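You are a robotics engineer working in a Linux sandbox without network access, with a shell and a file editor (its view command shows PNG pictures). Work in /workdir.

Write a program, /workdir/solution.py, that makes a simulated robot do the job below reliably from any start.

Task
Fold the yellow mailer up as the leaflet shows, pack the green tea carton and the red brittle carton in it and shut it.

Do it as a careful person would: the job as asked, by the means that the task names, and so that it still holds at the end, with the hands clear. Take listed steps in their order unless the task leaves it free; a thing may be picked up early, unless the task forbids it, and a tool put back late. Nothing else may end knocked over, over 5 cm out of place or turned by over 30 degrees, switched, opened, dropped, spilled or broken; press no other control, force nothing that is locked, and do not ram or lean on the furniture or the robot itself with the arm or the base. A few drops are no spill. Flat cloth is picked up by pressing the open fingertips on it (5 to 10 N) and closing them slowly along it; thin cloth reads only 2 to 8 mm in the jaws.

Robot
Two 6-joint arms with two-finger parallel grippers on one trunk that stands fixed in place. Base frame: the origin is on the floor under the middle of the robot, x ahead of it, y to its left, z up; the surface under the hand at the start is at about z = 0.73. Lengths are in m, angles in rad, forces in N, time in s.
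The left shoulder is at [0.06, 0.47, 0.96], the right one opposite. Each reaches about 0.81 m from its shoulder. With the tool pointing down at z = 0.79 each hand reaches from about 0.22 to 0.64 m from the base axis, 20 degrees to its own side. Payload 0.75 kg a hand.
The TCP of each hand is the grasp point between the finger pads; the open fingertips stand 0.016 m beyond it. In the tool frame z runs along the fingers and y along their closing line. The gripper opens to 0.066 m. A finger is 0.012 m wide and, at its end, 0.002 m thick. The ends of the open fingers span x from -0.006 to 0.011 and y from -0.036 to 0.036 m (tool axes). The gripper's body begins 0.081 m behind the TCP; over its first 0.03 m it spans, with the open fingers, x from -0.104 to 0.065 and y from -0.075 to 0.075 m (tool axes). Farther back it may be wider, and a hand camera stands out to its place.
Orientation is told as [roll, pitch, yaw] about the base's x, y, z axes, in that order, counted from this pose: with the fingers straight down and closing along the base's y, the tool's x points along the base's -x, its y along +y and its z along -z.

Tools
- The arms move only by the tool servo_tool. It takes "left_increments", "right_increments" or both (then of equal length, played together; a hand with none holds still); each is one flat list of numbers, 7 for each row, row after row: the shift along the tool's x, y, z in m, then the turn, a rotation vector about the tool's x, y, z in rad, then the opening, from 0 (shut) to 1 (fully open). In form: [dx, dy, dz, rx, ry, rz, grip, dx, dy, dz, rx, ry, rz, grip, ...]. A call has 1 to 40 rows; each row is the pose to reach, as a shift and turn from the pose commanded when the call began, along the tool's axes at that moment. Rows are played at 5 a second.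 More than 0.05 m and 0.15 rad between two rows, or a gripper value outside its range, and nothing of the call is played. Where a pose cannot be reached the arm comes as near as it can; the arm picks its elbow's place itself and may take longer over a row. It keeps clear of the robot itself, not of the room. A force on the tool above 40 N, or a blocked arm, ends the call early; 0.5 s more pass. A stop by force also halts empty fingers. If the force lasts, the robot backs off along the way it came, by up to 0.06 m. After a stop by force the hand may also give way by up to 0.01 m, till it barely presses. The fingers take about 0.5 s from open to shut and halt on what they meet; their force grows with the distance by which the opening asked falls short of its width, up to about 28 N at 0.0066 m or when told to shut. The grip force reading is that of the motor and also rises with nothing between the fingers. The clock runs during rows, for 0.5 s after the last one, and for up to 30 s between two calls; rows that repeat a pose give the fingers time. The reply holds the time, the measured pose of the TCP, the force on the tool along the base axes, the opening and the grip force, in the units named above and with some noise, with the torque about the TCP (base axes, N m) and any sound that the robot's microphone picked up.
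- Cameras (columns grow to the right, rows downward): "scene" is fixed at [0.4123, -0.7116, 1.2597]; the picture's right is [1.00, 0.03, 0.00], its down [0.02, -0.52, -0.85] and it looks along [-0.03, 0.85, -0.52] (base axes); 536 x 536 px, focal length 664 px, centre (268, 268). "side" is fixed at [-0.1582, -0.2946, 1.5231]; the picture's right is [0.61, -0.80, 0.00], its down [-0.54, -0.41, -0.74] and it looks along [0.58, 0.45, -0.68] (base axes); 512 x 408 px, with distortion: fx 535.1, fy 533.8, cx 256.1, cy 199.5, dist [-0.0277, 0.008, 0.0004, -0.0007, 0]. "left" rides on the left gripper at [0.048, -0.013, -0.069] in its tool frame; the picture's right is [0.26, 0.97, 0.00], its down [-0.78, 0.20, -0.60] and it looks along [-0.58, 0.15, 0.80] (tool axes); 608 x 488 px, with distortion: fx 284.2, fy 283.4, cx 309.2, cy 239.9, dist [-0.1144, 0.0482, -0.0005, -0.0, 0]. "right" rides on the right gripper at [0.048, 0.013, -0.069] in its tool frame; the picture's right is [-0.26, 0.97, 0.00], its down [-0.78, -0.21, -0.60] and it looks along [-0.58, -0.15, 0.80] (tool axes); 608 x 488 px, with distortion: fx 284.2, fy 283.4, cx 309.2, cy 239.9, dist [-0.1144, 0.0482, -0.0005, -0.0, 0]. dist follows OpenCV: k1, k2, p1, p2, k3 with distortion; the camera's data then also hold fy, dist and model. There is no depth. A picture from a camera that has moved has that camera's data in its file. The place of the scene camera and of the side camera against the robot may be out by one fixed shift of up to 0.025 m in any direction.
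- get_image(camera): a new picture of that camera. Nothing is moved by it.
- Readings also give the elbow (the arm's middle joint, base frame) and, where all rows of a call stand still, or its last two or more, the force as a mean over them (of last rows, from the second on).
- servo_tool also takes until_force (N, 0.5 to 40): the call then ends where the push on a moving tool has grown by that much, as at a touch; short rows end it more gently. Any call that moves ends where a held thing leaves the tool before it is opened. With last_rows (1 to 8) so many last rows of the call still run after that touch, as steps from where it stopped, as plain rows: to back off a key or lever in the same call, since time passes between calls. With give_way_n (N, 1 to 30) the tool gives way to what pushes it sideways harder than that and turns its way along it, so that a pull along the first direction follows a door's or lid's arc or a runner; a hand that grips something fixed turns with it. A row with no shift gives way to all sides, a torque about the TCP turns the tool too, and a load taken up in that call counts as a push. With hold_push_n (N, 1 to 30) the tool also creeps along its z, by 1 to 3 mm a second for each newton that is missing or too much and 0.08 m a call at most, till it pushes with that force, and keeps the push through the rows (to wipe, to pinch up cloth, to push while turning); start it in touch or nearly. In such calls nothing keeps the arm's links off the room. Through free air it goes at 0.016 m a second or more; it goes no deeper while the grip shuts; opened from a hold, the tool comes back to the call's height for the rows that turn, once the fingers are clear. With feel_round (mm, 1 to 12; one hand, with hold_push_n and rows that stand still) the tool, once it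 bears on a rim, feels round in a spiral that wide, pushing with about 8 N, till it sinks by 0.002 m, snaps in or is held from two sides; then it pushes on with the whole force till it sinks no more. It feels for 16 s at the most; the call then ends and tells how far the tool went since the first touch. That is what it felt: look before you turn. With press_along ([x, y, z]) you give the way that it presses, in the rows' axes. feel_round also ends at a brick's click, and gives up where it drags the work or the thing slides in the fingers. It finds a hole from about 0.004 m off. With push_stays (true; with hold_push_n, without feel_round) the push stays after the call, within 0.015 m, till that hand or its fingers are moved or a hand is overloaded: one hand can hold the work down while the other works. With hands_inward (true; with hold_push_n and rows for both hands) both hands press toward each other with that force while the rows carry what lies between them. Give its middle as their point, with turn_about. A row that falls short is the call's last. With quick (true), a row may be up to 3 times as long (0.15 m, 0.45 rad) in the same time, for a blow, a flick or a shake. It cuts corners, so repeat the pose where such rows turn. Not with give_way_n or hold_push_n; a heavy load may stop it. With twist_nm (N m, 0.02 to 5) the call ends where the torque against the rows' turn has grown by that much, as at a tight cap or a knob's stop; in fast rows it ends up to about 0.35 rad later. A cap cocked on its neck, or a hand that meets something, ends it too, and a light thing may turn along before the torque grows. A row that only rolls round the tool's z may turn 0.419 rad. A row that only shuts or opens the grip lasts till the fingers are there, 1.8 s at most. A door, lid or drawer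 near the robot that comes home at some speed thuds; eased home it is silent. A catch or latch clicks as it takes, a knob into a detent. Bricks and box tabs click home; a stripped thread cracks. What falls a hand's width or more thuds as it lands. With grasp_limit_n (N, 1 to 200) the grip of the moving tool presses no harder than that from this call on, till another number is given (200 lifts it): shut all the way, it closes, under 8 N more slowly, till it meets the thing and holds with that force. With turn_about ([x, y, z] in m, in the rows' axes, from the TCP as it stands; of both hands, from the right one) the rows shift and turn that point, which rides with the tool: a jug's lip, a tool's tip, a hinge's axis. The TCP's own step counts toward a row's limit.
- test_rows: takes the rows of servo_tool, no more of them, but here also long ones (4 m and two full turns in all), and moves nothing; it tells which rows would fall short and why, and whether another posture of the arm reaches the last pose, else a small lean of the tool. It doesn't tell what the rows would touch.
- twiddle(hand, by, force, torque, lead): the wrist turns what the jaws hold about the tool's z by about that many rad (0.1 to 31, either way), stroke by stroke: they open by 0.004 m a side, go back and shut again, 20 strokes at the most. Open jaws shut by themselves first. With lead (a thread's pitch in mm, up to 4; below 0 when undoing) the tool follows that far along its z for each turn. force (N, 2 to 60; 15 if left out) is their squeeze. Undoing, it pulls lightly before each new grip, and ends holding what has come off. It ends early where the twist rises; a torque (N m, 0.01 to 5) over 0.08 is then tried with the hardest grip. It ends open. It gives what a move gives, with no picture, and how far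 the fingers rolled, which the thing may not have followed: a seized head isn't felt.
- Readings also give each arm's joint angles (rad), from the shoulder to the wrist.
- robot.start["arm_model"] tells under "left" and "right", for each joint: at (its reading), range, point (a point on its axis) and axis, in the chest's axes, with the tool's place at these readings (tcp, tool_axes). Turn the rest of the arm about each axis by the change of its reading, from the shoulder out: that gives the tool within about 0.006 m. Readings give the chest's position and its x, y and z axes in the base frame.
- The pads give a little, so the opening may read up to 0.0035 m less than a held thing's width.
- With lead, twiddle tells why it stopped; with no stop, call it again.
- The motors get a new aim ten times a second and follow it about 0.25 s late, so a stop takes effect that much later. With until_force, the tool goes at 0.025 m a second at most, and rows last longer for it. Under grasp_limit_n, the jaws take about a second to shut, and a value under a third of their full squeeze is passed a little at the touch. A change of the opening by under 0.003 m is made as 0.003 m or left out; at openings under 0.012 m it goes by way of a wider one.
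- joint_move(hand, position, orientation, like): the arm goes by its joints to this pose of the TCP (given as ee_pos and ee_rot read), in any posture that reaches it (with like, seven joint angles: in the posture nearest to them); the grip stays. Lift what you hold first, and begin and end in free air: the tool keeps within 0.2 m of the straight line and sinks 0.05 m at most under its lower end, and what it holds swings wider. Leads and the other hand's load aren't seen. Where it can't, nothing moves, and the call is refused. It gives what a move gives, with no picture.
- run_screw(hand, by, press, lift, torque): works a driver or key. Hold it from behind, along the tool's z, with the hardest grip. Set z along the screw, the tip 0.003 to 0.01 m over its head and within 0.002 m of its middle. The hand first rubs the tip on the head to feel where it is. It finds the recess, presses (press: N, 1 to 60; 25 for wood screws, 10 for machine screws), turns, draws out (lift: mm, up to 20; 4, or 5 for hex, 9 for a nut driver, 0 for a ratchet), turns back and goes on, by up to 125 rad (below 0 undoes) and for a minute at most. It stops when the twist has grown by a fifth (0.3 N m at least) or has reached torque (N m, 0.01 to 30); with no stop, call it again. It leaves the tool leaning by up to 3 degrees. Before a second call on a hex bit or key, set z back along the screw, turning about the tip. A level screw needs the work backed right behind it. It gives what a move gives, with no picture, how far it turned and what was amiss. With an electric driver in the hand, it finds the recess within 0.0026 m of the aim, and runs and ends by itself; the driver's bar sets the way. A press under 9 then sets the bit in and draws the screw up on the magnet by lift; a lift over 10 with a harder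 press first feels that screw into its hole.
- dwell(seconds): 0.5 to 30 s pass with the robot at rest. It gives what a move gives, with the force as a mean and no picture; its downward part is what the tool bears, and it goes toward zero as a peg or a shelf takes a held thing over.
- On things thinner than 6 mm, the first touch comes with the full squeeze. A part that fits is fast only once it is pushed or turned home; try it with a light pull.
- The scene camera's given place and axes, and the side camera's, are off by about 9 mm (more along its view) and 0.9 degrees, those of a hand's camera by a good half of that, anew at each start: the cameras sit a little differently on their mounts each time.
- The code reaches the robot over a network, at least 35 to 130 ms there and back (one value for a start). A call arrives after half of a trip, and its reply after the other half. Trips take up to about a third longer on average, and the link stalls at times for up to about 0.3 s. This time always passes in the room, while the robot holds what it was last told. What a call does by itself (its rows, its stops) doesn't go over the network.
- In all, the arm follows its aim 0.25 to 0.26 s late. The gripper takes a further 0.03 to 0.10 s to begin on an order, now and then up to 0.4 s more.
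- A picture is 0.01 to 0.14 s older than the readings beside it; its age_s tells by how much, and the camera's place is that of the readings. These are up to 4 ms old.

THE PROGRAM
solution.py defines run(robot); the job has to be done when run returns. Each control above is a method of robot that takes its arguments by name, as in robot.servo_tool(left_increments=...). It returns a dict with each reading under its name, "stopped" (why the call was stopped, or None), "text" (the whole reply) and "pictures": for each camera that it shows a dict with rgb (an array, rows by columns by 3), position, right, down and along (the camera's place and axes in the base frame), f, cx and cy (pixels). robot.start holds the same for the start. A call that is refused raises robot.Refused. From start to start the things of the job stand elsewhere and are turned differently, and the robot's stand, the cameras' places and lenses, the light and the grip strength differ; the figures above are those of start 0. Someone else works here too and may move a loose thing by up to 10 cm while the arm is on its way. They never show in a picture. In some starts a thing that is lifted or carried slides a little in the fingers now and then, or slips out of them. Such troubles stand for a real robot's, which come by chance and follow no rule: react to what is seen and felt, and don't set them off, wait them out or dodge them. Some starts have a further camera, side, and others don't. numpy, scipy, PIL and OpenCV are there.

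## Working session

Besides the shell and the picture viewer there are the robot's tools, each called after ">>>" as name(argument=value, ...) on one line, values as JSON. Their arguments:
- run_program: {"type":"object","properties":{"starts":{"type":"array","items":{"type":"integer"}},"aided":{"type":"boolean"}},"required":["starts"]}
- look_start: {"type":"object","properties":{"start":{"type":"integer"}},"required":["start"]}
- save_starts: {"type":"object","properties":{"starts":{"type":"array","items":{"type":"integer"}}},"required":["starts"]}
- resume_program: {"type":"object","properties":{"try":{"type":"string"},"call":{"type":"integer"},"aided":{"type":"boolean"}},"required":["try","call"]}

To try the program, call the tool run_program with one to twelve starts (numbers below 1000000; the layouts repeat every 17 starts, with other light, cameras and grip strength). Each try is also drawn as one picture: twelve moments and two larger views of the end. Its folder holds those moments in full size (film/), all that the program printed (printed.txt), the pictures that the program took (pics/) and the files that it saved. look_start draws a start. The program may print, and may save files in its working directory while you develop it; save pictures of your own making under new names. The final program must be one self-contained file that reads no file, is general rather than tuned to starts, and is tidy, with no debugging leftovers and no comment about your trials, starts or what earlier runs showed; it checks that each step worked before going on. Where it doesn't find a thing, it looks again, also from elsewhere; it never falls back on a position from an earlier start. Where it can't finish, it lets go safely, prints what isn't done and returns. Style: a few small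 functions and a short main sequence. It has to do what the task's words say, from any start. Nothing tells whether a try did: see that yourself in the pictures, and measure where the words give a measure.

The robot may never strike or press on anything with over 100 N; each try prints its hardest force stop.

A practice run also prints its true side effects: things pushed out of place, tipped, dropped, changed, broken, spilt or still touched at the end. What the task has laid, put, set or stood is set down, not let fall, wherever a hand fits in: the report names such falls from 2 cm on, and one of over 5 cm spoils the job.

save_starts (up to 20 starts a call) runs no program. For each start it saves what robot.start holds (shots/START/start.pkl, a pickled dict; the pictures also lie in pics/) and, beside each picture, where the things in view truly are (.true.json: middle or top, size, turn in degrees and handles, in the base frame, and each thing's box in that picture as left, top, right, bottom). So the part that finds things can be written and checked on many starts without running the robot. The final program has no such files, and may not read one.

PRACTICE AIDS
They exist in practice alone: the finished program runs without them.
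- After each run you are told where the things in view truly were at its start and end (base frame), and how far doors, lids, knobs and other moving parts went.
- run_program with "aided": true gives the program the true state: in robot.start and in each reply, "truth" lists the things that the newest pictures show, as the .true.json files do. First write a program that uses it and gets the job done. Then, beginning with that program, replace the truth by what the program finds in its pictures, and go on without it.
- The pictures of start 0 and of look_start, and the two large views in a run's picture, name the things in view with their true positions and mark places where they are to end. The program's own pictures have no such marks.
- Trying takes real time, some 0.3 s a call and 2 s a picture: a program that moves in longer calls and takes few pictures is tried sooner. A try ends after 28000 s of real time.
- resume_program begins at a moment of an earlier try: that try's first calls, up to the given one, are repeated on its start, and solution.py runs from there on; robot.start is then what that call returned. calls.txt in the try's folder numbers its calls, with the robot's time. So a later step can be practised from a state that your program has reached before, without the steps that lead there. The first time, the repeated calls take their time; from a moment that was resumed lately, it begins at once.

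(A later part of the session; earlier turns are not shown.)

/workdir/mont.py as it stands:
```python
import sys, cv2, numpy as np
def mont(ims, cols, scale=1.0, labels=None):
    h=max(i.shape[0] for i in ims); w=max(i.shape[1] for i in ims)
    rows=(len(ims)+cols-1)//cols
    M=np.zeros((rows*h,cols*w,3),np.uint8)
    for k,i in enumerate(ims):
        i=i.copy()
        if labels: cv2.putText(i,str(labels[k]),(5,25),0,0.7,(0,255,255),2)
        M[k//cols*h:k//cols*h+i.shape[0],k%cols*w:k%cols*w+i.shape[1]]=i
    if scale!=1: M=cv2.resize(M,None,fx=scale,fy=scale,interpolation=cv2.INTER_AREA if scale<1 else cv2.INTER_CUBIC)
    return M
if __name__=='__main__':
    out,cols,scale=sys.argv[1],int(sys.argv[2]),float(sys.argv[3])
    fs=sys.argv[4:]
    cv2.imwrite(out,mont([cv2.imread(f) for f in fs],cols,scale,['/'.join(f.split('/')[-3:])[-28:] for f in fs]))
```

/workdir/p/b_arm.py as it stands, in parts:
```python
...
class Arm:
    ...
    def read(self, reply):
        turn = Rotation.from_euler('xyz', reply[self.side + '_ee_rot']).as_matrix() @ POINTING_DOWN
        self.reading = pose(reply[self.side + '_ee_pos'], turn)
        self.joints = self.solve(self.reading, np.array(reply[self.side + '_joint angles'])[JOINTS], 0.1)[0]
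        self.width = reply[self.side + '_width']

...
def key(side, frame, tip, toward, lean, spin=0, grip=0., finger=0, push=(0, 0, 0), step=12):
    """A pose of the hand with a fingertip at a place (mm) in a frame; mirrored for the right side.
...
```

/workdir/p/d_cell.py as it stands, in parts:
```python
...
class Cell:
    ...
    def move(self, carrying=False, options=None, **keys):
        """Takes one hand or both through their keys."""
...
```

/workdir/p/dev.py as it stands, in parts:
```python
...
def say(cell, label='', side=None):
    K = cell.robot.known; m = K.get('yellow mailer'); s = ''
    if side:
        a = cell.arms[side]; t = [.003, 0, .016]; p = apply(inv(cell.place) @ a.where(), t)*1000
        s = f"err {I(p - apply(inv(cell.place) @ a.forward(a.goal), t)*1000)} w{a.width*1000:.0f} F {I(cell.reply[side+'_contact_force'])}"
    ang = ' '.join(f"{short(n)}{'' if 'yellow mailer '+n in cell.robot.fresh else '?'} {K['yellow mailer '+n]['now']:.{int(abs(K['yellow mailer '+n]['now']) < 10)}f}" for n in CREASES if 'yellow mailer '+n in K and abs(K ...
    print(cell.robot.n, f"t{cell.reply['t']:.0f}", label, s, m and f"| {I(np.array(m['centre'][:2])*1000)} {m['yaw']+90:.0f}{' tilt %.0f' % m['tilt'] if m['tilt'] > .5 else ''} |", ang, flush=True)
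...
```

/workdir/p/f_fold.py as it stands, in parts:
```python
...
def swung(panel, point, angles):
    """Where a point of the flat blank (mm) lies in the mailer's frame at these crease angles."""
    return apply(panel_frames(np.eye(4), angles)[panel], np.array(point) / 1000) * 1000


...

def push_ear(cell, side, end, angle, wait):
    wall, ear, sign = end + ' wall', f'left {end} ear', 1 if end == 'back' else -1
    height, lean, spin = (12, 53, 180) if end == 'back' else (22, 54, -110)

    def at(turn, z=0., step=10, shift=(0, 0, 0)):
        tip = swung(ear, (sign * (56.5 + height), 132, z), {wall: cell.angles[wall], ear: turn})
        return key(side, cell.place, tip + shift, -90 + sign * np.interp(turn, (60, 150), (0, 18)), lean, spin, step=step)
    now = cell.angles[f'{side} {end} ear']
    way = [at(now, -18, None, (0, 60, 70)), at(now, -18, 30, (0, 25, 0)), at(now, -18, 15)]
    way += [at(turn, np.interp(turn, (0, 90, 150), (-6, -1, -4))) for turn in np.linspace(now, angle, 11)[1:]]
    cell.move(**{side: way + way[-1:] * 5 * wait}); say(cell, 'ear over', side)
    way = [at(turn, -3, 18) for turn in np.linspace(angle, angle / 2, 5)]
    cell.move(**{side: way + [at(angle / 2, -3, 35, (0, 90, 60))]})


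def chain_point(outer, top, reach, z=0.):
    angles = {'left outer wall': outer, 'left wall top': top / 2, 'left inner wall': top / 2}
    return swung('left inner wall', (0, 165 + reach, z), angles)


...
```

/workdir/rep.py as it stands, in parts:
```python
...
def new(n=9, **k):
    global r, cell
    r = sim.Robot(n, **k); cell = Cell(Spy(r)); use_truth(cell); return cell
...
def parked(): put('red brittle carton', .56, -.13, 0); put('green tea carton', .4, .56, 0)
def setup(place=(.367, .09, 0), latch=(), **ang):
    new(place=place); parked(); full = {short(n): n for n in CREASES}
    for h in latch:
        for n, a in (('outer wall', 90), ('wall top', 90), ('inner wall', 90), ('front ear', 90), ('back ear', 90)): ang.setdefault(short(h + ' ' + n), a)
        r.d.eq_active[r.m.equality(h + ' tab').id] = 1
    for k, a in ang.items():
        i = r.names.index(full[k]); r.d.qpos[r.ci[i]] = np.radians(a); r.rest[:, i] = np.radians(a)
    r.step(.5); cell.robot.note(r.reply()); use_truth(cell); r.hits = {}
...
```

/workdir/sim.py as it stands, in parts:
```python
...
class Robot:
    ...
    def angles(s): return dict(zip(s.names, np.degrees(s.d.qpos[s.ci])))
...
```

```bash
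cd /workdir && python3 rep.py /tmp/x.py "setup(place=(.375,.124,0), FW=86, BW=50, LFE=-10, RFE=-10); say(cell); print(cell.place)" 2>&1 | cut -c1-200; cat sim.py
```

```text
0 t0   | 603,120 10 tilt 84 | FW 87 BW 55 lid 6.1 TF 43 LFE -9.7 RFE -9.8 ROW -14
[[ 1.  -0.2  0.   0.6]
 [ 0.2  1.   0.   0.1]
 [ 0.   0.   1.   0.7]
 [ 0.   0.   0.   1. ]]
"Own rough replica of the cell, for designing motions."
import sys, pickle, numpy as np, mujoco, cv2
sys.path.insert(0, '/workdir/src')
from kin import *
from geo import start as load_start, truth as load_truth
from mont import mont
LID = 'lid'; TH = 2.6; cardmu = 0.45; LEAF = 0.61
def rect(x0, x1, y0, y1): return [(x0, y0), (x1, y0), (x1, y1), (x0, y1)]
def sym(P): return P + [(x, -y) for x, y in P]
PAN = {'base': (None, None, None, 0, rect(-56.5, 56.5, -93.2, 93.2)),
       'front wall': ('base', (-56.5, 0), (0, 1, 0), 180, rect(-121, -56.5, -90, 90)),
       'back wall': ('base', (56.5, 0), (0, -1, 0), 180, rect(56.5, 121.5, -90, 90)),
       'lid': ('back wall', (121.5, 0), (0, -1, 0), 164, rect(121.5, 231.4, -82, 82)),
       'tuck flap': ('lid', (231.4, 0), (0, -1, 0), 155, sym([(231.4, 77.5), (269, 77.5), (279.5, 74.7), (287.2, 67), (290, 56.5)]))}
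for side, s in (('left', 1), ('right', -1)):
    f = lambda P, m=1: [(m*x, s*y) for x, y in P]; ear = [(60, 90), (60, 138), (63, 142), (104, 142), (117, 117), (119, 90)]
    PAN[side+' front ear'] = ('front wall', (0, s*90), (s, 0, 0), 59, f(ear, -1))
    PAN[side+' back ear'] = ('back wall', (0, s*90), (s, 0, 0), 59, f(ear))
    PAN[side+' outer wall'] = ('base', (0, s*93.2), (s, 0, 0), 113, f(rect(-57.5, 57.5, 93.2, 158.3)))
    PAN[side+' wall top'] = (side+' outer wall', (0, s*158.3), (s, 0, 0), 108, f(rect(-53.8, 53.8, 158.3, 165)))
    PAN[side+' inner wall'] = (side+' wall top', (0, s*165), (s, 0, 0), 108, f([(-53.8, 165), (53.8, 165), (51, 228.4), (-51, 228.4)]))
    PAN[side+' lid wing'] = ('lid', (0, s*82), (s, 0, 0), 99, f([(124.6, 82), (127.5, 95), (134.6, 108), (147.8, 122), (170, 138), (205, 138), (224, 83)]))
KP = np.array([100, 265, 227, 40, 80, 20.]); FR = np.array([.006, .011, .007, .003, .002, .004]); BI = np.array([0, -.007, .002, 0, 0, 0])
S = lambda v: ' '.join(f'{x:.6g}' for x in np.ravel(v))
def quat(R): return np.roll(Rot.from_matrix(R).as_quat(), 1)
FINGER = [(x, y, 16-h) for x, y, h in [(-1.7, 0, 0), (8.7, 0, 0), (-1.7, 2, 0), (8.7, 2, 0), (-28, 4.6, 60), (28.5, 4.6, 58), (-26, 24, 52), (26, 24, 52), (-28, 25.5, 62), (28.5, 25.5, 62),
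          (-20, 6, 82), (20, 6, 82), (-20, 25.5, 82), (20, 25.5, 82), (-20, 6, 97), (20, 6, 97), (-20, 25.5, 97), (20, 25.5, 97)]]
MUGS = [.29,.31,.30,.29,.28,.25,.228,.285,.32,.32,.33,.31,.30,.31,.24,.30,.31]
def build(st, th, kc, mu, M=None, MUG=-.228):
    A = []; W = []; ACT = []; EQ = []; EX = []
    def panel(n):
        par, o, ax, L, P = PAN[n]; V = [(x, y, z) for x, y in P for z in (0, TH)]
        A.append(f'<mesh name="{n}" vertex="{S(np.array(V)/1000)}"/>'); k = kc*L/1000*57.3
        if par: j = f'<joint name="{n}" pos="{S(np.r_[o, TH/2]/1000)}" axis="{S(ax)}" stiffness="{3*k}" damping="{k*0.03}" armature="2e-5" range="{-.1 if n == LID else -1.5} 3.02"/>'; pq = ''
        else: j = '<freejoint name="base"/>'; pq = f'pos="{S(M[:3, 3])}" quat="{S(quat(M[:3, :3]))}"'
        return f'<body name="{n}" {pq}>{j}<geom name="{n}" type="mesh" mesh="{n}" density="173" friction="{cardmu}" rgba="0.9 0.72 0.2 1"/>' + ''.join(panel(c) for c in PAN if PAN[c][0] == n) + '</body>'
    W.append(panel('base'))
    for side, s in (('left', 1), ('right', -1)):
        EX += [(side+' outer wall', side+' inner wall')]
        EQ.append(f'<connect name="{side} tab" site1="{side} tab" site2="{side} slot" active="false" solref="0.01 1"/>')
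        W[0] = W[0].replace(f'<geom name="{side} inner wall"', f'<site name="{side} tab" pos="0 {s*.2284} .0013"/><geom name="{side} inner wall"').replace('<geom name="base"', f'<site name="{side} slot" pos="0 {s*.0865} .003"/><geom name="base"')
    for n, size, m, col in (('green tea carton', (.0525, .022, .0095), .045, '0.1 0.5 0.3'), ('red brittle carton', (.055, .021, .0085), .075, '0.7 0.1 0.1')):
        t = th[n]; W.append(f'<body name="{n}" pos="{S([*t["centre"][:2], .73+size[2]])}" quat="{S(quat(exp([0, 0, np.radians(t["yaw"])])))}"><freejoint name="{n}"/><geom name="{n}" type="box" size="{S(size)}" mass="{m}" friction="0.38" rgba="{col} 1"/></body>')
    for f in (1, -1): A.append(f'<mesh name="finger{f}" vertex="{S(np.array(FINGER)*[1, f, 1]/1000)}"/>')
    for h in ('left', 'right'):
        k = Kin(st, h); x = ''; ct = 2 if h == 'left' else 4; col = '0.35 0.35 0.5 1' if h == 'left' else '0.5 0.35 0.35 1'
        G = lambda n, t: f'<geom name="{h} {n}" {t} rgba="{col}" friction="{mu}" priority="1" mass="0.02" contype="{ct}" conaffinity="{7-ct}"/>'
        cap = lambda n, a, b, r: G(n, f'type="capsule" fromto="{S(a)} {S(b)}" size="{r}"')
        box = lambda n, x0, x1, y0, y1, h0, h1: G(n, f'type="box" pos="{S(np.array([x0+x1, y0+y1, 32-h0-h1])/2000)}" size="{S(np.array([x1-x0, y1-y0, h1-h0])/2000)}"')
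        for i in range(6):
            x += f'<body name="{h}{i}" gravcomp="1"><inertial pos="{S(k.pt[min(i+1, 5)])}" mass="{[.8, .6, .3, .3, .15, .3][i]}" diaginertia=".001 .001 .001"/><joint name="{h}{i}" pos="{S(k.pt[i])}" axis="{S(k.ax[i])}" ref="{k.at[i]}" frictionloss="{FR[i]*KP[i]}" damping="{KP[i]*0.09}" armature="{KP[i]*0.002}" solreffriction="0.004 1" solimpfriction="0.99 0.999 0.001"/>'
            ACT.append(f'<position name="{h}{i}" joint="{h}{i}" kp="{KP[i]}"/>')
            if i == 1: x += cap('upper', k.pt[1], k.pt[2], .03)
            if i == 3: x += cap('fore', k.pt[2], k.pt[4], .03)
        sy = -13 if h == 'left' else 13
        x += f'<body name="{h} tool" pos="{S(k.T0[:3, 3])}" quat="{S(quat(k.T0[:3, :3]))}" gravcomp="1">' + box('rail', -28, 28, -75, 75, 97, 115) + box('motor', -35, 15, -20, 20, 115, 200) + box('block', -112, -35, -22, 22, 113, 155) + box('cam', 28, 65, sy-12, sy+12, 85, 110)
        for f in (1, -1): x += f'<body name="{h} f{f}" gravcomp="1"><joint name="{h} f{f}" type="slide" axis="0 {f} 0" range="0 0.033" damping="30" armature="0.3"/>' + G(f'finger{f}', f'type="mesh" mesh="finger{f}"') + '</body>'
        EQ.append(f'<joint joint1="{h} f1" joint2="{h} f-1" solref="0.004 1" solimp="0.99 0.999 0.001"/>'); EX.append((f'{h} f1', f'{h} f-1'))
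        ACT.append(f'<position name="{h} grip" joint="{h} f1" kp="17000" forcerange="-56 56"/>')
        W.append(x + '</body>'*7)
    return f'''<mujoco><compiler angle="radian"/><option timestep="0.002" integrator="implicitfast" cone="elliptic" impratio="20" noslip_iterations="3"/>
<default><geom solref="0.004 1" solimp="0.98 0.995 0.001"/></default><asset>{"".join(A)}</asset>
<worldbody><geom name="table" type="plane" pos="0 0 0.73" size="2 2 .1" friction="0.38" rgba="0.45 0.3 0.22 1"/><geom name="shelf" type="box" pos="0.02 0 0.815" size="0.14 0.6 0.018" rgba=".3 .3 .3 1"/><body pos="{LEAF} 0.135 0.73" euler="0 0 0.1"><body euler="0 0.44 0"><geom name="leaflet" type="box" pos="0.003 0 0.16" size="0.003 0.19 0.16" rgba=".5 .5 .5 1"/></body></body><body><geom name="tray" type="box" pos="0.4 {MUG-.07} 0.738" size="0.22 0.11 0.008" rgba=".5 .5 .5 1"/><geom name="mugs" type="box" pos="0.38 {MUG-.065} 0.77" size="0.12 0.065 0.04" rgba=".5 .5 .5 1"/></body>{"".join(W)}</worldbody>
<contact>{"".join(f'<exclude body1="{a}" body2="{b}"/>' for a, b in EX)}</contact><equality>{"".join(EQ)}</equality><actuator>{"".join(ACT)}</actuator></mujoco>'''
class Refused(Exception): pass
class Robot:
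    Refused = Refused
    def __init__(s, n=9, kc=0.018, mu=1.0, yld=23.5, place=None, keep=0.56):
        s.keep = keep
        st = load_start(n); th = load_truth(n); t = th['yellow mailer']; s.yld = np.radians(yld)
        mug = -.228 if place else -MUGS[n % 17]
        global LEAF; LEAF = .61 if place else max(.61, t['centre'][0] + .31)
        place = place or (*t['centre'][:2], t['yaw']+90)
        s.m = m = mujoco.MjModel.from_xml_string(build(st, th, kc, mu, pose([*place[:2], .73], exp([0, 0, np.radians(place[2])])), mug)); s.d = d = mujoco.MjData(m)
        s.kin = {h: Kin(st, h) for h in ('left', 'right')}; s.names = [n for n in PAN if n != 'base']
        s.ci = np.array([m.joint(n).qposadr[0] for n in s.names]); s.qi = {h: np.array([m.joint(f'{h}{i}').qposadr[0] for i in range(6)]) for h in s.kin}
        s.ai = {h: m.actuator(h+'0').id for h in s.kin}; s.cmd = {}; s.aim = {}; s.f = {}; s.g = {}; s.gf = {}
        for h, k in s.kin.items():
            s.aim[h] = k.at.copy(); s.f[h] = k.at.copy(); s.cmd[h] = k.T0; s.g[h] = 1.; s.gf[h] = 1.
            d.joint(h+' f1').qpos = d.joint(h+' f-1').qpos = .033
        s.rest = np.zeros((2, len(s.ci))); s.frames = []; s.every = None; s.hits = {}; s.views = [(-150, 35), (-90, 5), (180, 10)]; s.calls = 0
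        N = [m.geom(i).name for i in range(m.ngeom)]; arm = lambda n: n.split()[-1] in ('upper', 'fore', 'rail', 'motor', 'block', 'cam', 'finger1', 'finger-1')
        s.pairs = [(a, b) for a in range(m.ngeom) for b in range(m.ngeom) if arm(N[a]) and (not arm(N[b]) and ('finger' not in N[a] or N[b] in ('shelf', 'leaflet', 'tray', 'mugs')) and 'upper' not in N[a] or arm(N[b]) and N[a][0] == 'l' and N[b][0] == 'r')]
        s.step(0.3); s.start = dict(st, **s.reply())
    def step(s, dt):
        m, d = s.m, s.d
        for _ in range(round(dt/0.01)):
            for h in s.kin:
                s.f[h] += (s.aim[h]-s.f[h])*0.08; d.ctrl[s.ai[h]:s.ai[h]+6] = s.f[h]-BI
                s.gf[h] += np.clip(s.g[h]-s.gf[h], -.02, .02); d.ctrl[s.ai[h]+6] = s.gf[h]*.033 - (.003 if s.gf[h] < 1e-6 else 0)
            q = d.qpos[s.ci]; a = np.abs(q); fast = np.sign(q)*np.clip(s.keep*(a-.21), 0, 9); slow = np.sign(q)*np.clip(s.keep*1.17*(a-.21), 0, 9)
            R = s.rest[0]; R = np.where(q > 0, np.maximum(R, fast), np.minimum(R, np.where(fast < 0, fast, R))); R = R + np.where(q > 0, np.maximum(slow-R, 0), 0)*0.01/3.5; R = np.minimum(R, q+s.yld*1.2)
            s.rest = np.array([R, np.clip(s.rest[1], q-.0105, q+.0105)]); m.qpos_spring[s.ci] = (s.rest[0]+2*s.rest[1])/3
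            mujoco.mj_step(m, d, 5)
            for h in s.kin:
                e = m.equality(h+' tab').id
                if not d.eq_active[e] and np.linalg.norm(d.site(h+' tab').xpos-d.site(h+' slot').xpos) < .0015: d.eq_active[e] = 1; print('   click', h)
        f = np.zeros(6)
        for i, (a, b) in enumerate(d.contact.geom):
            na, nb = m.geom(a).name, m.geom(b).name; arm = [n.split()[-1] in ('upper', 'fore', 'rail', 'motor', 'block', 'cam', 'finger1', 'finger-1') for n in (na, nb)]
            if any(arm): mujoco.mj_contactForce(m, d, i, f); key = f'{na}/{nb}'; s.hits[key] = max(s.hits.get(key, 0), f[0], 0)
        for a, b in s.pairs:
            if np.linalg.norm(d.geom_xpos[a]-d.geom_xpos[b]) < m.geom_rbound[a]+m.geom_rbound[b]+.012 or b == 0:
                x = mujoco.mj_geomDistance(m, d, a, b, .012, None)
                if 0 < x < .012: key = f'{m.geom(a).name}/{m.geom(b).name}'; s.hits[key] = max(s.hits.get(key, -99), -x*1000)
        if s.every and d.time >= s.next: s.snap(); s.next = d.time + s.every - 1e-6
    def film(s, every): s.every = every; s.next = s.d.time
    def snap(s): s.frames.append((s.d.time, s.d.qpos.copy()))
    def T(s, n): b = s.d.body(n); return pose(b.xpos, b.xmat.reshape(3, 3))
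    def angles(s): return dict(zip(s.names, np.degrees(s.d.qpos[s.ci])))
    def reply(s):
        d = s.d; r = dict(t=d.time, stopped=None, text='')
        for h, k in s.kin.items():
            q = d.qpos[s.qi[h]]; T = k.fk(q); r[h+'_ee_pos'] = T[:3, 3]; r[h+'_ee_rot'] = to_rpy(T[:3, :3]); r[h+'_joint angles'] = np.insert(q, 2, 0)
            r[h+'_width'] = float(2*d.joint(h+' f1').qpos[0]); r[h+'_finger_force'] = abs(d.actuator(h+' grip').force[0])/2
            r[h+'_contact_force'] = (-np.linalg.pinv(k.jac(q).T) @ (KP*(s.f[h]-BI-q)))[:3].round(1)
        def ent(n, name, c):
            T = s.T(n); return dict(name=name, centre=(T @ np.r_[c, 1])[:3], yaw=np.degrees(np.arctan2(T[1, 0], T[0, 0])), tilt=np.degrees(np.arccos(min(1, T[2, 2]))))
        r['truth'] = [ent('base', 'yellow mailer', [0, 0, .0013])] + [ent(n, n, [0, 0, 0]) for n in ('green tea carton', 'red brittle carton')]
        r['truth'][0]['yaw'] -= 90
        r['truth'] += [dict(name='yellow mailer '+n, now=a) for n, a in s.angles().items()]
        return r
    def servo_tool(s, left_increments=None, right_increments=None, grasp_limit_n=None, **kw):
        R = {h: np.reshape(r, (-1, 7)) for h, r in (('left', left_increments), ('right', right_increments)) if r is not None}; s.calls += 1
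        for h, r in R.items():
            if len(r) > 40: raise Refused('rows')
            P = [np.eye(4)] + [pose(x[:3], exp(x[3:6])) for x in r]
            for a, b in zip(P, P[1:]):
                e = diff(a, b); roll = np.linalg.norm((inv(a) @ b)[:2, 2]) < 1e-4 and np.linalg.norm(e[:3]) < 1e-4
                if np.linalg.norm(e[:3]) > .05 or np.linalg.norm(e[3:]) > (.419 if roll else .15): raise Refused(f'step {e}')
            if grasp_limit_n: s.m.actuator(h+' grip').forcerange = np.array([-2, 2])*min(28, grasp_limit_n)
        C = dict(s.cmd)
        for i in range(len(next(iter(R.values())))):
            Q = {}
            for h, r in R.items():
                s.cmd[h] = C[h] @ pose(r[i, :3], exp(r[i, 3:6])); Q[h], e = s.kin[h].ik(s.cmd[h], s.aim[h]); s.g[h] = r[i, 6]
                if e > 1e-3: print('   SHORT', h, i, e)
            for w in (.5, 1):
                for h in R: s.aim[h] = s.aim[h] + (Q[h]-s.aim[h])*w
                s.step(.1)
        for _ in range(6): s.step(.1)
        return s.reply()
    def dwell(s, seconds): s.step(seconds); return s.reply()
    def get_image(s, camera):
        p = dict(s.start['pictures'][camera]); C = pose(p['position'], Rot.from_matrix(np.array([p['right'], p['down'], p['along']]).T).as_matrix())
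        if camera in s.kin: C = s.T(camera+' tool') @ inv(s.kin[camera].T0) @ C
        H, W = p['rgb'].shape[:2]; k = 2 if camera in s.kin else 1
        if camera not in _R:
            uv = (np.mgrid[:H//k, :W//k][::-1].reshape(2, -1).T+.5)*k-.5
            xy = cv2.undistortPoints(uv[:, None], np.array([[p['f'], 0, p['cx']], [0, p.get('fy', p['f']), p['cy']], [0, 0, 1.]]), np.array(p.get('dist', [0.]*5), float))[:, 0]
            _R[camera] = np.c_[xy, np.ones(len(xy))]
        rays = _R[camera] @ C[:3, :3].T; o = C[:3, 3]; m, d = s.m, s.d
        Z = np.where(rays[:, 2] < -1e-3, (.73-o[2])/np.minimum(rays[:, 2], -1e-3), 99); im = np.where((Z < 99)[:, None], [[95., 62, 44]], [[120., 120, 120]]); rn = rays/np.linalg.norm(rays, axis=1)[:, None]
        for g in range(1, m.ngeom):
            if m.geom(g).name == camera+' cam' or m.geom(g).name.split()[-1] in ('fore', 'upper') and camera in s.kin and m.geom(g).name.startswith(camera): continue
            V = hull(m, g)[0] @ d.geom_xmat[g].reshape(3, 3).T + d.geom_xpos[g]; c = V.mean(0)-o; rad = np.linalg.norm(V-V.mean(0), axis=1).max(); dist = np.linalg.norm(c)
            ix = np.arange(len(rays)) if dist <= rad else np.flatnonzero(rn @ c > np.sqrt(dist**2-rad**2))
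            if not len(ix): continue
            E = np.unique(ConvexHull(V).equations.round(6), axis=0); den = rays[ix] @ E[:, :3].T; t = -(E[:, :3] @ o + E[:, 3])/(den+1e-15)
            tin = np.where(den < 0, t, -9); face = tin.argmax(1); tin = tin.max(1); hit = (tin < np.where(den > 0, t, 99).min(1)) & (tin > 0) & (tin < Z[ix])
            col = m.geom_rgba[g, :3]*200 if m.geom_rgba[g, 0] > .6 or m.geom_rgba[g, 0] < .2 else np.full(3, 45.)
            Z[ix[hit]] = tin[hit]; im[ix[hit]] = col*(0.62+0.33*(E[face[hit], :3] @ [-.35, -.45, .8]))[:, None]
        p.update(rgb=cv2.resize(np.uint8(im).reshape(H//k, W//k, 3), (W, H)), position=C[:3, 3], right=C[:3, 0], down=C[:3, 1], along=C[:3, 2]); s.last = p['rgb']
        return dict(s.reply(), pictures={camera: p})
    def dump(s):
        return pickle.dumps((s.d.qpos.copy(), s.d.qvel.copy(), s.d.time, s.d.eq_active.copy(), s.rest, s.m.actuator_forcerange.copy(), s.cmd, s.aim, s.f, s.g, s.gf))
    def load(s, x):
        s.d.qpos[:], s.d.qvel[:], s.d.time, s.d.eq_active[:], s.rest, s.m.actuator_forcerange[:], s.cmd, s.aim, s.f, s.g, s.gf = pickle.loads(x); mujoco.mj_forward(s.m, s.d); s.start = dict(s.start, **s.reply())
    def render(s, qpos, az, el, n=300, span=0.26, centre=(0, 0, 0.09)):
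        m = s.m; d = mujoco.MjData(m); d.qpos[:] = qpos; mujoco.mj_kinematics(m, d); az, el = np.radians([az, el])
        u = np.array([np.cos(az)*np.cos(el), np.sin(az)*np.cos(el), np.sin(el)]); r = np.array([-np.sin(az), np.cos(az), 0]); up = np.cross(u, r)
        c = d.body('base').xpos*[1, 1, 0] + [0, 0, .73] + centre; Z = np.full((n, n), -9.); im = np.full((n, n, 3), (60, 75, 105), 'u1'); ID = np.zeros((n, n), int); k = 0
        Y, X = np.mgrid[:n, :n]
        for g in range(2, m.ngeom):
            if m.geom(g).name in ('leaflet', 'tray', 'mugs'): continue
            V, F = hull(m, g); P = (V @ d.geom_xmat[g].reshape(3, 3).T + d.geom_xpos[g] - c) @ np.c_[r, -up, u]*(n/2/span) + [n/2, n/2, 0]
            for f in F:
                p = P[f]; nn = np.cross(p[1]-p[0], p[2]-p[0]); nn /= np.linalg.norm(nn)+1e-12
                if nn[2] > -1e-3: continue
                x0, y0 = np.clip(p[:, :2].min(0), 0, n).astype(int); x1, y1 = np.clip(p[:, :2].max(0)+2, 0, n).astype(int)
                if x1 <= x0 or y1 <= y0: continue
                mk = np.zeros((y1-y0, x1-x0), 'u1'); cv2.fillConvexPoly(mk, ((p[:, :2]-[x0, y0])*16).astype('i4'), 1, shift=4); sl = np.s_[y0:y1, x0:x1]
                z = np.clip(p[0, 2] - (nn[0]*(X[sl]-p[0, 0]) + nn[1]*(Y[sl]-p[0, 1]))/nn[2], p[:, 2].min(), p[:, 2].max())/1000; w = (mk > 0) & (z > Z[sl])
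                Z[sl][w] = z[w]; ID[sl][w] = g; im[sl][w] = 255*m.geom_rgba[g, 2::-1]*(0.55+0.45*abs(nn @ [.35, .55, .76]))
        im[(ID != np.roll(ID, 1, 0)) | (ID != np.roll(ID, 1, 1))] //= 2
        return im
    def sheet(s, out='v/s.png', views=None, cols=6, n=300, k=12, **kw):
        fr = s.frames if len(s.frames) <= k else [s.frames[i] for i in np.linspace(0, len(s.frames)-1, k).astype(int)]; views = views or s.views; ims = []; lab = []
        for a in range(0, len(fr), cols):
            for v in views:
                row = fr[a:a+cols]; ims += [s.render(q, *v, n=n, **kw) for t, q in row] + [np.zeros((n, n, 3), 'u1')]*(cols-len(row)); lab += [f'{t:.1f}' for t, q in row] + ['']*(cols-len(row))
        cv2.imwrite('/workdir/'+out, mont(ims, cols, 1, lab))
_H = {}; _R = {}
from scipy.spatial import ConvexHull
def hull(m, g):
    from scipy.spatial import ConvexHull
    if g not in _H:
        t, z = m.geom_type[g], m.geom_size[g]
        if t == 7: i = m.geom_dataid[g]; V = m.mesh_vert[m.mesh_vertadr[i]:][:m.mesh_vertnum[i]].astype(float)
        elif t == 6: V = np.array([(a, b, c) for a in (-1, 1) for b in (-1, 1) for c in (-1, 1)])*z
        else: V = np.array([(z[0]*np.cos(a), z[0]*np.sin(a), c*(z[1]+z[0]*.7)) for a in np.arange(8)*np.pi/4 for c in (-1, 1)])
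        H = ConvexHull(V); F = [f if np.cross(V[f[1]]-V[f[0]], V[f[2]]-V[f[0]]) @ e[:3] > 0 else f[::-1] for f, e in zip(H.simplices, H.equations)]; _H[g] = V, F
    return _H[g]
if __name__ == '__main__':
    import time; t = time.time(); r = Robot(); print(time.time()-t); r.step(3); print(time.time()-t, r.d.ncon); r.snap(); r.sheet(cols=1, n=400, span=.4); print(time.time()-t, r.reply()['truth'][:4])
```

```bash
cd /workdir && python3 - <<'E'
s=open('rep.py').read()
s=s.replace("    new(place=place); parked(); full","    new(place=place); r.d.joint('base').qpos[:] = r.m.qpos0[:7]; r.d.qvel[:] = 0; r.d.qpos[r.ci] = 0; r.rest[:] = 0; parked(); full")
open('rep.py','w').write(s)
E
time python3 rep.py /tmp/x.py "setup(place=(.375,.124,0), FW=86, BW=50, LFE=-10, RFE=-10); cell.move(right=press(cell, 'right', 5, 170, -90, 45, -90, 1), left=[beside(cell,'left')]); go(cell)" 2>&1 | cut -c1-200
```

```text
2 t13 behind err 1,0,1 w-2 F -10,3,4 | 378,127 -0 tilt 5 | FW 86 BW 49 LFE -10 LLW 3.4 RFE -10 ROW 4.5
3 t16 bw90 err 3,0,1 w-2 F 2,0,-7 | 376,127 0 tilt 6 | BW 89 LBE 3.9 LLW 1.2 ROW 1.7 RIW 2.9
4 t17 bw115 err 7,4,1 w-2 F 17,0,-9 | 373,128 1 tilt 1 | BW 108 LBE 1.0
5 t19 bw130 err 7,0,4 w-2 F 15,-2,-6 | 372,128 2 | BW 119
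6 t20 bw140 err 7,-1,4 w-2 F 15,-2,-6 | 370,129 2 | BW 128 lid 2.1
7 t22 bw150 err 7,-2,5 w-2 F 15,-3,-5 | 369,129 2 | BW 137
8 t24 bw158 err 8,-2,8 w-2 F 14,-2,-2 | 368,129 3 | BW 142 LBE -3.0 RBE -2.6
9 t25 bw166 err 9,-3,12 w-2 F 3,3,19 | 368,129 3 | BW 147 LBE -6.0 RBE -5.7
12 t25 peek  | 368,129 3 | 
13 t30 held err 9,-3,12 w-2 F 3,3,19 | 369,129 3 | 
18   SEE 129 0.59 365,129,4 moved -10,5,4 vs 0,0,0 BW 88
19 t36 peek  | 365,130 4 | BW 87 LBE -1.1 RBE -1.1
20 t41 pinch err -2,-2,-2 w2 F -4,-8,19 | 364,128 4 | FW 89 RIW 1.0
21 t42 app0 err 0,0,0 w-2 F -12,-3,9 | 364,128 4 | 
22 t44 app1 err 0,0,0 w-2 F -10,2,11 | 364,128 4 | 
23 t45 app2 err 0,0,0 w-2 F -10,3,10 | 364,128 4 | 
24 t46 ear0 err 1,0,0 w-2 F 11,1,-11 | 364,128 4 | LBE 16
25 t47 ear1 err 1,0,0 w-2 F 11,1,-11 | 364,128 4 | LBE 29
26 t48 ear2 err 2,0,0 w-2 F 11,1,-11 | 364,128 4 | LBE 43
27 t49 ear3 err 2,1,0 w-2 F 11,1,-11 | 364,128 4 | LBE 58
28 t50 ear4 err 2,1,0 w-2 F 10,1,-12 | 364,128 4 | LBE 73
29 t51 ear5 err 1,1,0 w-2 F 10,1,-12 | 364,128 4 | LBE 89
30 t52 ear6 err 1,2,0 w-2 F 9,1,-12 | 364,128 4 | LBE 103
31 t53 ear7 err 0,2,0 w-2 F 8,1,-10 | 364,128 4 | LBE 120
32 t54 ear8 err 0,2,0 w-2 F -5,7,4 | 364,128 4 | LBE 137
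33 t55 ear9 err 0,2,0 w-2 F -8,8,14 | 364,128 4 | LBE 154
36 t55 peek  | 364,128 4 | 
37 t57 hold0 err 0,1,0 w-2 F -8,8,13 | 364,128 4 | 
38 t60 hold10 err 0,1,0 w-2 F -8,8,13 | 364,128 4 | 
39 t61 back0 err -1,0,-1 w-2 F 6,-5,-12 | 364,128 3 | LBE 133
40 t62 back2 err 0,0,0 w-2 F -5,-1,-5 | 364,128 3 | LBE 92
41 t64 back4 err 0,0,0 w-2 F 10,-2,-12 | 364,128 3 | 
42 t64 peek  | 364,128 3 | 
   HITS RIW/r.f 16 l.cam/table ~2mm LLW/l.f 2 LBE/l.f 2 BW/l.f 9 FW/r.f 26 l.rail/table ~10mm l.rail/LLW ~3mm l.rail/LIW ~9mm l.cam/LFE ~8mm l.rail/LWT ~10mm
real	0m14.421s
user	0m17.224s
sys	0m0.259s
```

>>> resume_program(try="033_start9", call=98, aided=true)

```text
start 9: the program ran to its end; ended at 280 s after 60 calls; force stops 0; side effects: gift box front is still touched; picture: runs/036_start9/film.png
truly, at the start (base frame, m): yellow mailer middle [0.336, 0.109, 0.731], turned -79.0 degrees; green tea carton middle [0.443, 0.508, 0.739], turned 117.0 degrees; yellow mailer inside top [0.34, 0.11, 0.733], turned -79.0 degrees; red brittle carton middle [0.402, -0.184, 0.738], turned 43.0 degrees; yellow mailer right front ear middle [0.272, -0.02, 0.731], turned to -0.0 degrees (shut 90.0, open 0.0); yellow mailer right outer wall middle [0.361, -0.014, 0.731], turned to -0.0 degrees (shut 90.0, open 0.0); yellow mailer front wall middle [0.249, 0.093, 0.731], turned to 0.0 degrees (shut 90.0, open 0.0); yellow mailer right wall top middle [0.367, -0.049, 0.731], turned to 0.0 degrees (shut 90.0, open 0.0); yellow mailer right inner wall middle [0.374, -0.084, 0.731], turned to 0.0 degrees (shut 90.0, open 0.0); yellow mailer right back ear middle [0.444, 0.013, 0.731], turned to 0.0 degrees (shut 90.0, open 0.0); yellow mailer back wall middle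 [0.424, 0.127, 0.731], turned to -0.0 degrees (shut 90.0, open 0.0); yellow mailer left front ear middle [0.228, 0.206, 0.731], turned to -0.0 degrees (shut 90.0, open 0.0); yellow mailer left inner wall middle [0.299, 0.303, 0.731], turned to 0.0 degrees (shut 90.0, open 0.0); yellow mailer left outer wall middle [0.312, 0.233, 0.731], turned to -0.0 degrees (shut 90.0, open 0.0); yellow mailer left wall top middle [0.305, 0.268, 0.731], turned to 0.0 degrees (shut 90.0, open 0.0); yellow mailer right lid wing middle [0.53, 0.039, 0.731], turned to 0.0 degrees (shut 90.0, open 0.0)
truly, at the end (base frame, m): yellow mailer middle [0.381, 0.122, 0.731], turned -93.0 degrees; green tea carton middle [0.443, 0.508, 0.739], turned 117.0 degrees; yellow mailer inside top [0.385, 0.122, 0.733], turned -93.0 degrees; red brittle carton middle [0.557, -0.129, 0.738], turned 0.0 degrees; yellow mailer front wall middle [0.324, 0.125, 0.764], turned to 89.5 degrees (shut 90.0, open 0.0); yellow mailer right front ear middle [0.319, 0.01, 0.763], turned to -0.3 degrees (shut 90.0, open 0.0); yellow mailer left inner wall middle [0.391, 0.319, 0.732], turned to -0.0 degrees (shut 90.0, open 0.0); yellow mailer right outer wall middle [0.375, -0.004, 0.732], turned to 0.0 degrees (shut 90.0, open 0.0); yellow mailer left lid wing middle [0.471, 0.224, 0.848], turned to 1.4 degrees (shut 90.0, open 0.0); yellow mailer left outer wall middle [0.387, 0.248, 0.732], turned to 0.0 degrees (shut 90.0, open 0.0); yellow mailer left back ear middle [0.425, 0.208, 0.768], turned to 94.4 degrees (shut 90.0, open 0.0); yellow mailer back wall middle [0.445, 0.119, 0.763], turned to 75.8 degrees (shut 90.0, open 0.0); yellow mailer left front ear middle [0.33, 0.24, 0.763], turned to -0.3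 degrees (shut 90.0, open 0.0); yellow mailer right wall top middle [0.373, -0.04, 0.732], turned to -0.4 degrees (shut 90.0, open 0.0); yellow mailer right back ear middle [0.444, 0.004, 0.761], turned to -10.3 degrees (shut 90.0, open 0.0); yellow mailer lid middle [0.466, 0.118, 0.848], turned to 0.4 degrees (shut 90.0, open 0.0)
truly, parts that move: yellow mailer right front ear turns from 90 (shut) to 0 (open) degrees: -0 at the start, -14.6 to 1.3 on the way, -0.3 at the end; yellow mailer right outer wall turns from 90 (shut) to 0 (open) degrees: -0 at the start, -0.1 to 2.4 on the way, 0 at the end; yellow mailer front wall turns from 90 (shut) to 0 (open) degrees: 0 at the start, 0 to 143.5 on the way, 89.5 at the end; yellow mailer right wall top turns from 90 (shut) to 0 (open) degrees: 0 at the start, -0.5 to 1.5 on the way, -0.4 at the end; yellow mailer right inner wall turns from 90 (shut) to 0 (open) degrees: 0 at the start, 0 to 1 on the way, 0.5 at the end; yellow mailer right back ear turns from 90 (shut) to 0 (open) degrees: 0 at the start, -26.4 to 0 on the way, -10.3 at the end; yellow mailer back wall turns from 90 (shut) to 0 (open) degrees: -0 at the start, -0 to 147.6 on the way, 75.8 at the end; yellow mailer left front ear turns from 90 (shut) to 0 (open) degrees: -0 at the start, -14.6 to -0 on the way, -0.3 at the end
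```

```bash
cd /workdir; cat runs/036_start9/log.txt | cut -c1-200; ls runs/036_start9/pics | tail -12
```

```text
102 t187 tilted err 0,0,-2 w2 F -8,2,-1 | 364,129 -1 tilt 43 | FW 42 BW 56 LLW -24 ROW 2.4
109   SEE 216 0.76 376,121,0 moved -7,-2,1 vs 3,-2,0 FW 14 BW 48
STATE creased at call 109
110 t204 hold err 0,4,4 w66 F -3,-3,25 | 373,124 0 | FW 13 BW 48 LLW? 0.1 ROW -0.0
112 t217 over err -3,-4,6 w66 F -8,7,12 | 386,121 -4 | FW 144 LFE -15 RFE -15
117   SEE 158 0.70 389,119,-4 moved 14,-2,-4 vs 3,-2,0 FW 83 LFE -4(-0) RFE -5(-0)
STATE front at call 117
118 t229 behind err -1,-1,-3 w0 F -4,1,-2 | 386,121 -4 tilt 3 | FW? 83 BW 51 LFE? -0.3 RFE -0.3 ROW 2.4
119 t231 bw90 err 3,-1,-1 w0 F 2,0,-4 | 386,121 -3 tilt 5 | BW 88
120 t232 bw115 err 4,1,4 w0 F 11,-1,-3 | 385,121 -3 | BW 110 ROW 0.0
121 t234 bw130 err 5,1,3 w0 F 8,-1,-4 | 385,121 -3 | BW 125
122 t236 bw140 err 5,1,4 w0 F 7,-1,-1 | 385,121 -3 | BW 135
123 t237 bw150 err 10,1,8 w0 F 10,-2,0 | 385,121 -3 | BW 137 LBE -2.9 RBE -2.9
124 t239 bw158 err 14,1,12 w0 F 10,-2,3 | 385,121 -3 | BW 140 LBE -6.6 RBE -6.6
125 t240 bw166 err 15,1,16 w0 F 3,2,17 | 385,122 -3 | BW 144 LBE -14 RBE -14
128 t240 peek  | 385,122 -3 | 
129 t245 held err 13,1,14 w0 F 6,2,14 | 385,122 -3 | BW 148 LBE -26 RBE -26
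134   SEE 169 0.65 389,120,-3 moved -1,1,0 vs 4,-2,0 BW 86(148) RFE -5(-0) RBE -10
135 t252 peek  | 385,122 -3 | LBE -10 RBE -10
STATE walls at call 135
136 t258 pinch err -4,0,0 w2 F 0,2,14 | 381,122 -3 | FW 89 BW 84
137 t259 app0 err -1,0,0 w0 F -8,1,2 | 381,122 -3 | 
138 t260 app1 err 0,-2,1 w0 F -6,1,4 | 381,122 -3 | 
139 t261 app2 err 1,-2,0 w0 F -7,2,4 | 381,122 -3 | 
140 t263 ear0 err 3,-1,1 w0 F 7,0,-5 | 381,122 -3 | LBE 6.5
141 t264 ear1 err 2,0,2 w0 F 7,0,-5 | 381,122 -3 | LBE 19
142 t264 ear2 err 5,2,2 w0 F 8,1,-6 | 381,122 -3 | LBE 31
143 t265 ear3 err 4,2,2 w0 F 7,2,-6 | 381,122 -3 | LBE 51
144 t266 ear4 err 3,2,2 w0 F 6,0,-5 | 381,122 -3 | LBE 69
145 t267 ear5 err 2,2,1 w0 F 6,0,-7 | 381,122 -3 | LBE 88
146 t268 ear6 err 2,1,1 w0 F 6,1,-6 | 381,122 -3 | LBE 106
147 t269 ear7 err 1,1,2 w0 F 5,1,-6 | 381,122 -3 | BW 79 LBE 125
148 t270 ear8 err 0,0,1 w0 F 1,1,-2 | 381,122 -3 | LBE 143
149 t271 ear9 err 0,-1,1 w0 F -5,4,4 | 381,122 -3 | BW 76 LBE 160
152 t271 peek  | 381,122 -3 | 
153 t274 hold0 err 0,-1,0 w0 F -5,3,4 | 381,122 -3 | 
154 t276 hold10 err 1,-1,0 w0 F -4,3,4 | 381,122 -3 | 
155 t278 back0 err 2,-1,1 w0 F 4,-2,-7 | 381,122 -3 | LBE 143
156 t278 back2 err 1,-1,2 w0 F -5,1,2 | 381,122 -3 | LBE 96
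157 t280 back4 err 1,-2,2 w0 F 2,-1,-5 | 381,122 -3 | LBE 94
158 t280 peek  | 381,122 -3 | 
160_side.json
160_side.png
161_scene.json
161_scene.png
177_scene.json
177_scene.png
178_left.json
178_left.png
179_right.json
179_right.png
185_scene.json
185_scene.png
```

```bash
cd /workdir
python3 - <<'E'
s=open('sim.py').read()
s=s.replace('armature="2e-5" range=','armature="2e-5" frictionloss="1e-6" solreffriction="0.004 1" solimpfriction="0.999 0.9999 0.001" range=')
s=s.replace("m.qpos_spring[s.ci] = (s.rest[0]+2*s.rest[1])/3","band = np.clip(.08*R, -.11, .11); m.qpos_spring[s.ci] = (s.rest[0]-band+2*s.rest[1])/3; J = [m.joint(n).id for n in s.names] if not hasattr(s, 'J') else s.J; s.J = J; m.dof_frictionloss[m.jnt_dofadr[J]] = np.abs(band)*m.jnt_stiffness[J]/3+1e-7")
open('sim.py','w').write(s)
s=open('p/f_fold.py').read()
old=s[s.index("def push_ear"):s.index("def chain_point")]
new='''def push_ear(cell, side, end, angle, wait):
    """Overfolds an ear with the shut fingers. They sink as they go, which keeps the ear's wall upright."""
    wall, ear, sign = end + ' wall', f'left {end} ear', 1 if end == 'back' else -1
    heights, lean, spin = ((20, 9), 53, 180) if end == 'back' else ((22, 22), 54, -110)

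    def at(turn, z=0., step=10, shift=(0, 0, 0), sunk=False):
        height = np.interp(150 if sunk else turn, (70, 150), heights)
        tip = swung(ear, (sign * (56.5 + height), 132, z), {wall: cell.angles[wall], ear: turn})
        return key(side, cell.place, tip + shift, -90 + sign * np.interp(turn, (60, 150), (0, 18)), lean, spin, step=step)
    now = cell.angles[f'{side} {end} ear']
    way = [at(now, -18, None, (0, 60, 70)), at(now, -18, 30, (0, 25, 0)), at(now, -18, 15)]
    way += [at(turn, np.interp(turn, (0, 90, 150), (-6, -1, -4))) for turn in np.linspace(now, angle, 11)[1:]]
    cell.move(**{side: way + way[-1:] * 5 * wait}); say(cell, 'ear over', side)
    way = [at(turn, -3, 18, sunk=True) for turn in np.linspace(angle, angle / 2, 5)]
    cell.move(**{side: way + [at(angle / 2, -3, 35, (0, 90, 60))]})


'''
open('p/f_fold.py','w').write(s.replace(old,new))
E
cat p/x13.py p/x15.py > /tmp/x.py
python3 rep.py /tmp/x.py "setup(place=(.375,.124,0), FW=86, BW=50, LFE=-10, RFE=-10); cell.move(right=press(cell, 'right', 5, 170, -90, 45, -90, 1), left=[beside(cell,'left')]); go(cell)" 2>&1 | cut -c1-200 | sed -n '10,14p;20,40p'
python3 rep.py /tmp/x.py "setup(place=(.375,.124,0), FW=86, BW=50, LFE=-10, RFE=-10); cell.move(right=press(cell, 'right', 5, 170, -90, 45, -90, 1), left=[beside(cell,'left')]); push_back_wall(cell,166,5); expect(cell, BW=86); survey(cell,'left'); save('walls'); hits(); s_ears(cell,'left'); s_raise(cell,'left'); hits(); s_roll(cell,'left')" 2>&1 | cut -c1-200
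```

```text
13 t30 held err 8,-4,8 w-2 F 1,1,14 | 359,129 5 | 
18   SEE 108 0.62 355,129,6 moved -20,5,6 vs 0,0,0 FW 81(84) BW 76 RBE -1
19 t36 peek  | 355,130 7 | BW 76
20 t41 pinch err -1,-1,-1 w2 F -2,-6,19 | 355,127 6 | FW 89 lid -0.4
21 t43 app0 err 0,0,0 w-2 F -11,-3,10 | 355,127 6 | 
27 t49 ear3 err 2,1,0 w-2 F 10,1,-12 | 355,128 6 | LBE 58
28 t50 ear4 err 2,1,0 w-2 F 10,2,-12 | 355,128 6 | LBE 73
29 t51 ear5 err 1,1,0 w-2 F 9,2,-12 | 355,128 6 | LBE 89
30 t52 ear6 err 1,1,0 w-2 F 8,2,-12 | 355,128 6 | LBE 103
31 t53 ear7 err 0,2,0 w-2 F -2,6,8 | 355,128 6 | LBE 118
32 t54 ear8 err 0,1,0 w-2 F -7,8,15 | 355,128 6 | LBE 135
33 t55 ear9 err 0,1,0 w-2 F -8,8,14 | 355,128 6 | LBE 152
36 t55 peek  | 355,128 6 | 
37 t58 hold0 err 0,1,0 w-2 F -8,8,14 | 355,128 6 | 
38 t60 hold10 err 0,1,0 w-2 F -8,7,14 | 355,127 6 | 
39 t61 back0 err -1,0,-1 w-2 F 6,-5,-12 | 355,127 6 | LBE 132
40 t62 back2 err 0,0,0 w-2 F -1,-2,-11 | 355,127 6 | LBE 92
41 t64 back4 err 0,0,0 w-2 F 10,-2,-13 | 355,128 6 | 
42 t64 peek  | 355,128 6 | 
   HITS RIW/r.f 20 l.cam/table ~1mm l.rail/leaflet ~12mm LLW/l.f 1 LBE/l.f 2 BW/l.f 7 l.cam/LOW ~10mm l.cam/LWT ~9mm l.cam/LIW ~8mm l.rail/LLW ~9mm FW/r.f 25 l.rail/table ~6mm
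3 t22 over err 8,-1,12 w-2 F 12,1,4 | 368,129 3 | FW 84 BW 146 lid 2.6 LFE -9.7 LBE -5.4 RFE -9.6 RBE -5.2
8   SEE 119 0.62 365,129,4 moved -10,5,4 vs 0,0,0 FW 81(84) BW 80
   HITS RIW/r.f 18 l.cam/table ~1mm l.rail/leaflet ~12mm LLW/l.f 1 LBE/l.f 1 BW/l.f 9 l.cam/LOW ~10mm l.cam/LWT ~8mm l.cam/LIW ~7mm
9 t34 pinch err -1,-1,-1 w2 F -3,-6,19 | 365,128 3 | FW 88 BW 80 lid -0.1 LBE -1.1 RBE -1.1
11 t45 ear over err -1,0,0 w-2 F -8,7,14 | 365,128 3 | BW 86 LBE 153
12 t47 back err 0,0,0 w-2 F 11,-2,-11 | 365,128 3 | BW 83 LBE 91
   HITS RIW/r.f 9 FW/r.f 26 LBE/l.f 2 l.cam/LFE ~8mm l.rail/LWT ~10mm l.rail/LIW ~10mm l.rail/LLW ~11mm l.rail/LOW ~11mm
14 t60 ear over err 3,2,0 w-2 F -7,6,10 | 366,128 2 | BW 81 LFE 154
15 t62 front err 0,0,0 w-2 F 10,-2,-12 | 366,128 2 | LFE 90
   HITS FW/r.f 29 LFE/l.f 3 l.rail/LLW 4
19   SEE 124 0.64 366,127,2 moved 2,-2,-1 vs 1,-1,0 FW 87
21 t67 lifted err 0,0,0 w66 F -8,3,13 | 365,85 4 tilt 6 | FW 86
22 t70 down err 0,0,0 w66 F -8,3,12 | 370,124 1 | BW 79 LOW 6.8 LWT 5.1 LIW 4.7
23 t77 up err 2,0,1 w66 F -9,6,10 | 373,122 0 | LOW 82 LWT 36 LIW 27
28   SEE 84 0.57 373,122,0 moved 6,-5,-2 vs 0,-1,0 LOW 48(42) LWT 7(16)
   HITS FW/r.f 37 LIW/l.f 2
29 t83 upright err 2,1,1 w66 F -9,7,13 | 374,123 0 | LOW 85 LWT 29 LIW 23
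30 t88 down err 5,0,4 w19 F -5,12,13 | 375,122 -0 | LOW 88 LWT 80 LIW 87
   click left
31 t90 squeeze err 5,1,5 w8 F -5,12,15 | 376,122 -0 | LWT 83 LIW 99
32 t91 open err 1,-1,1 w26 F -3,6,9 | 376,122 -0 | 
33 t93 out err 0,0,0 w26 F 9,-10,-7 | 376,122 -0 | 
37   SEE 81 0.56 375,122,0 moved 2,1,0 vs 0,0,0 LWT 89(82) LIW 88(97)
   HITS FW/r.f 30 LIW/l.f 28 LOW/l.f 26
```

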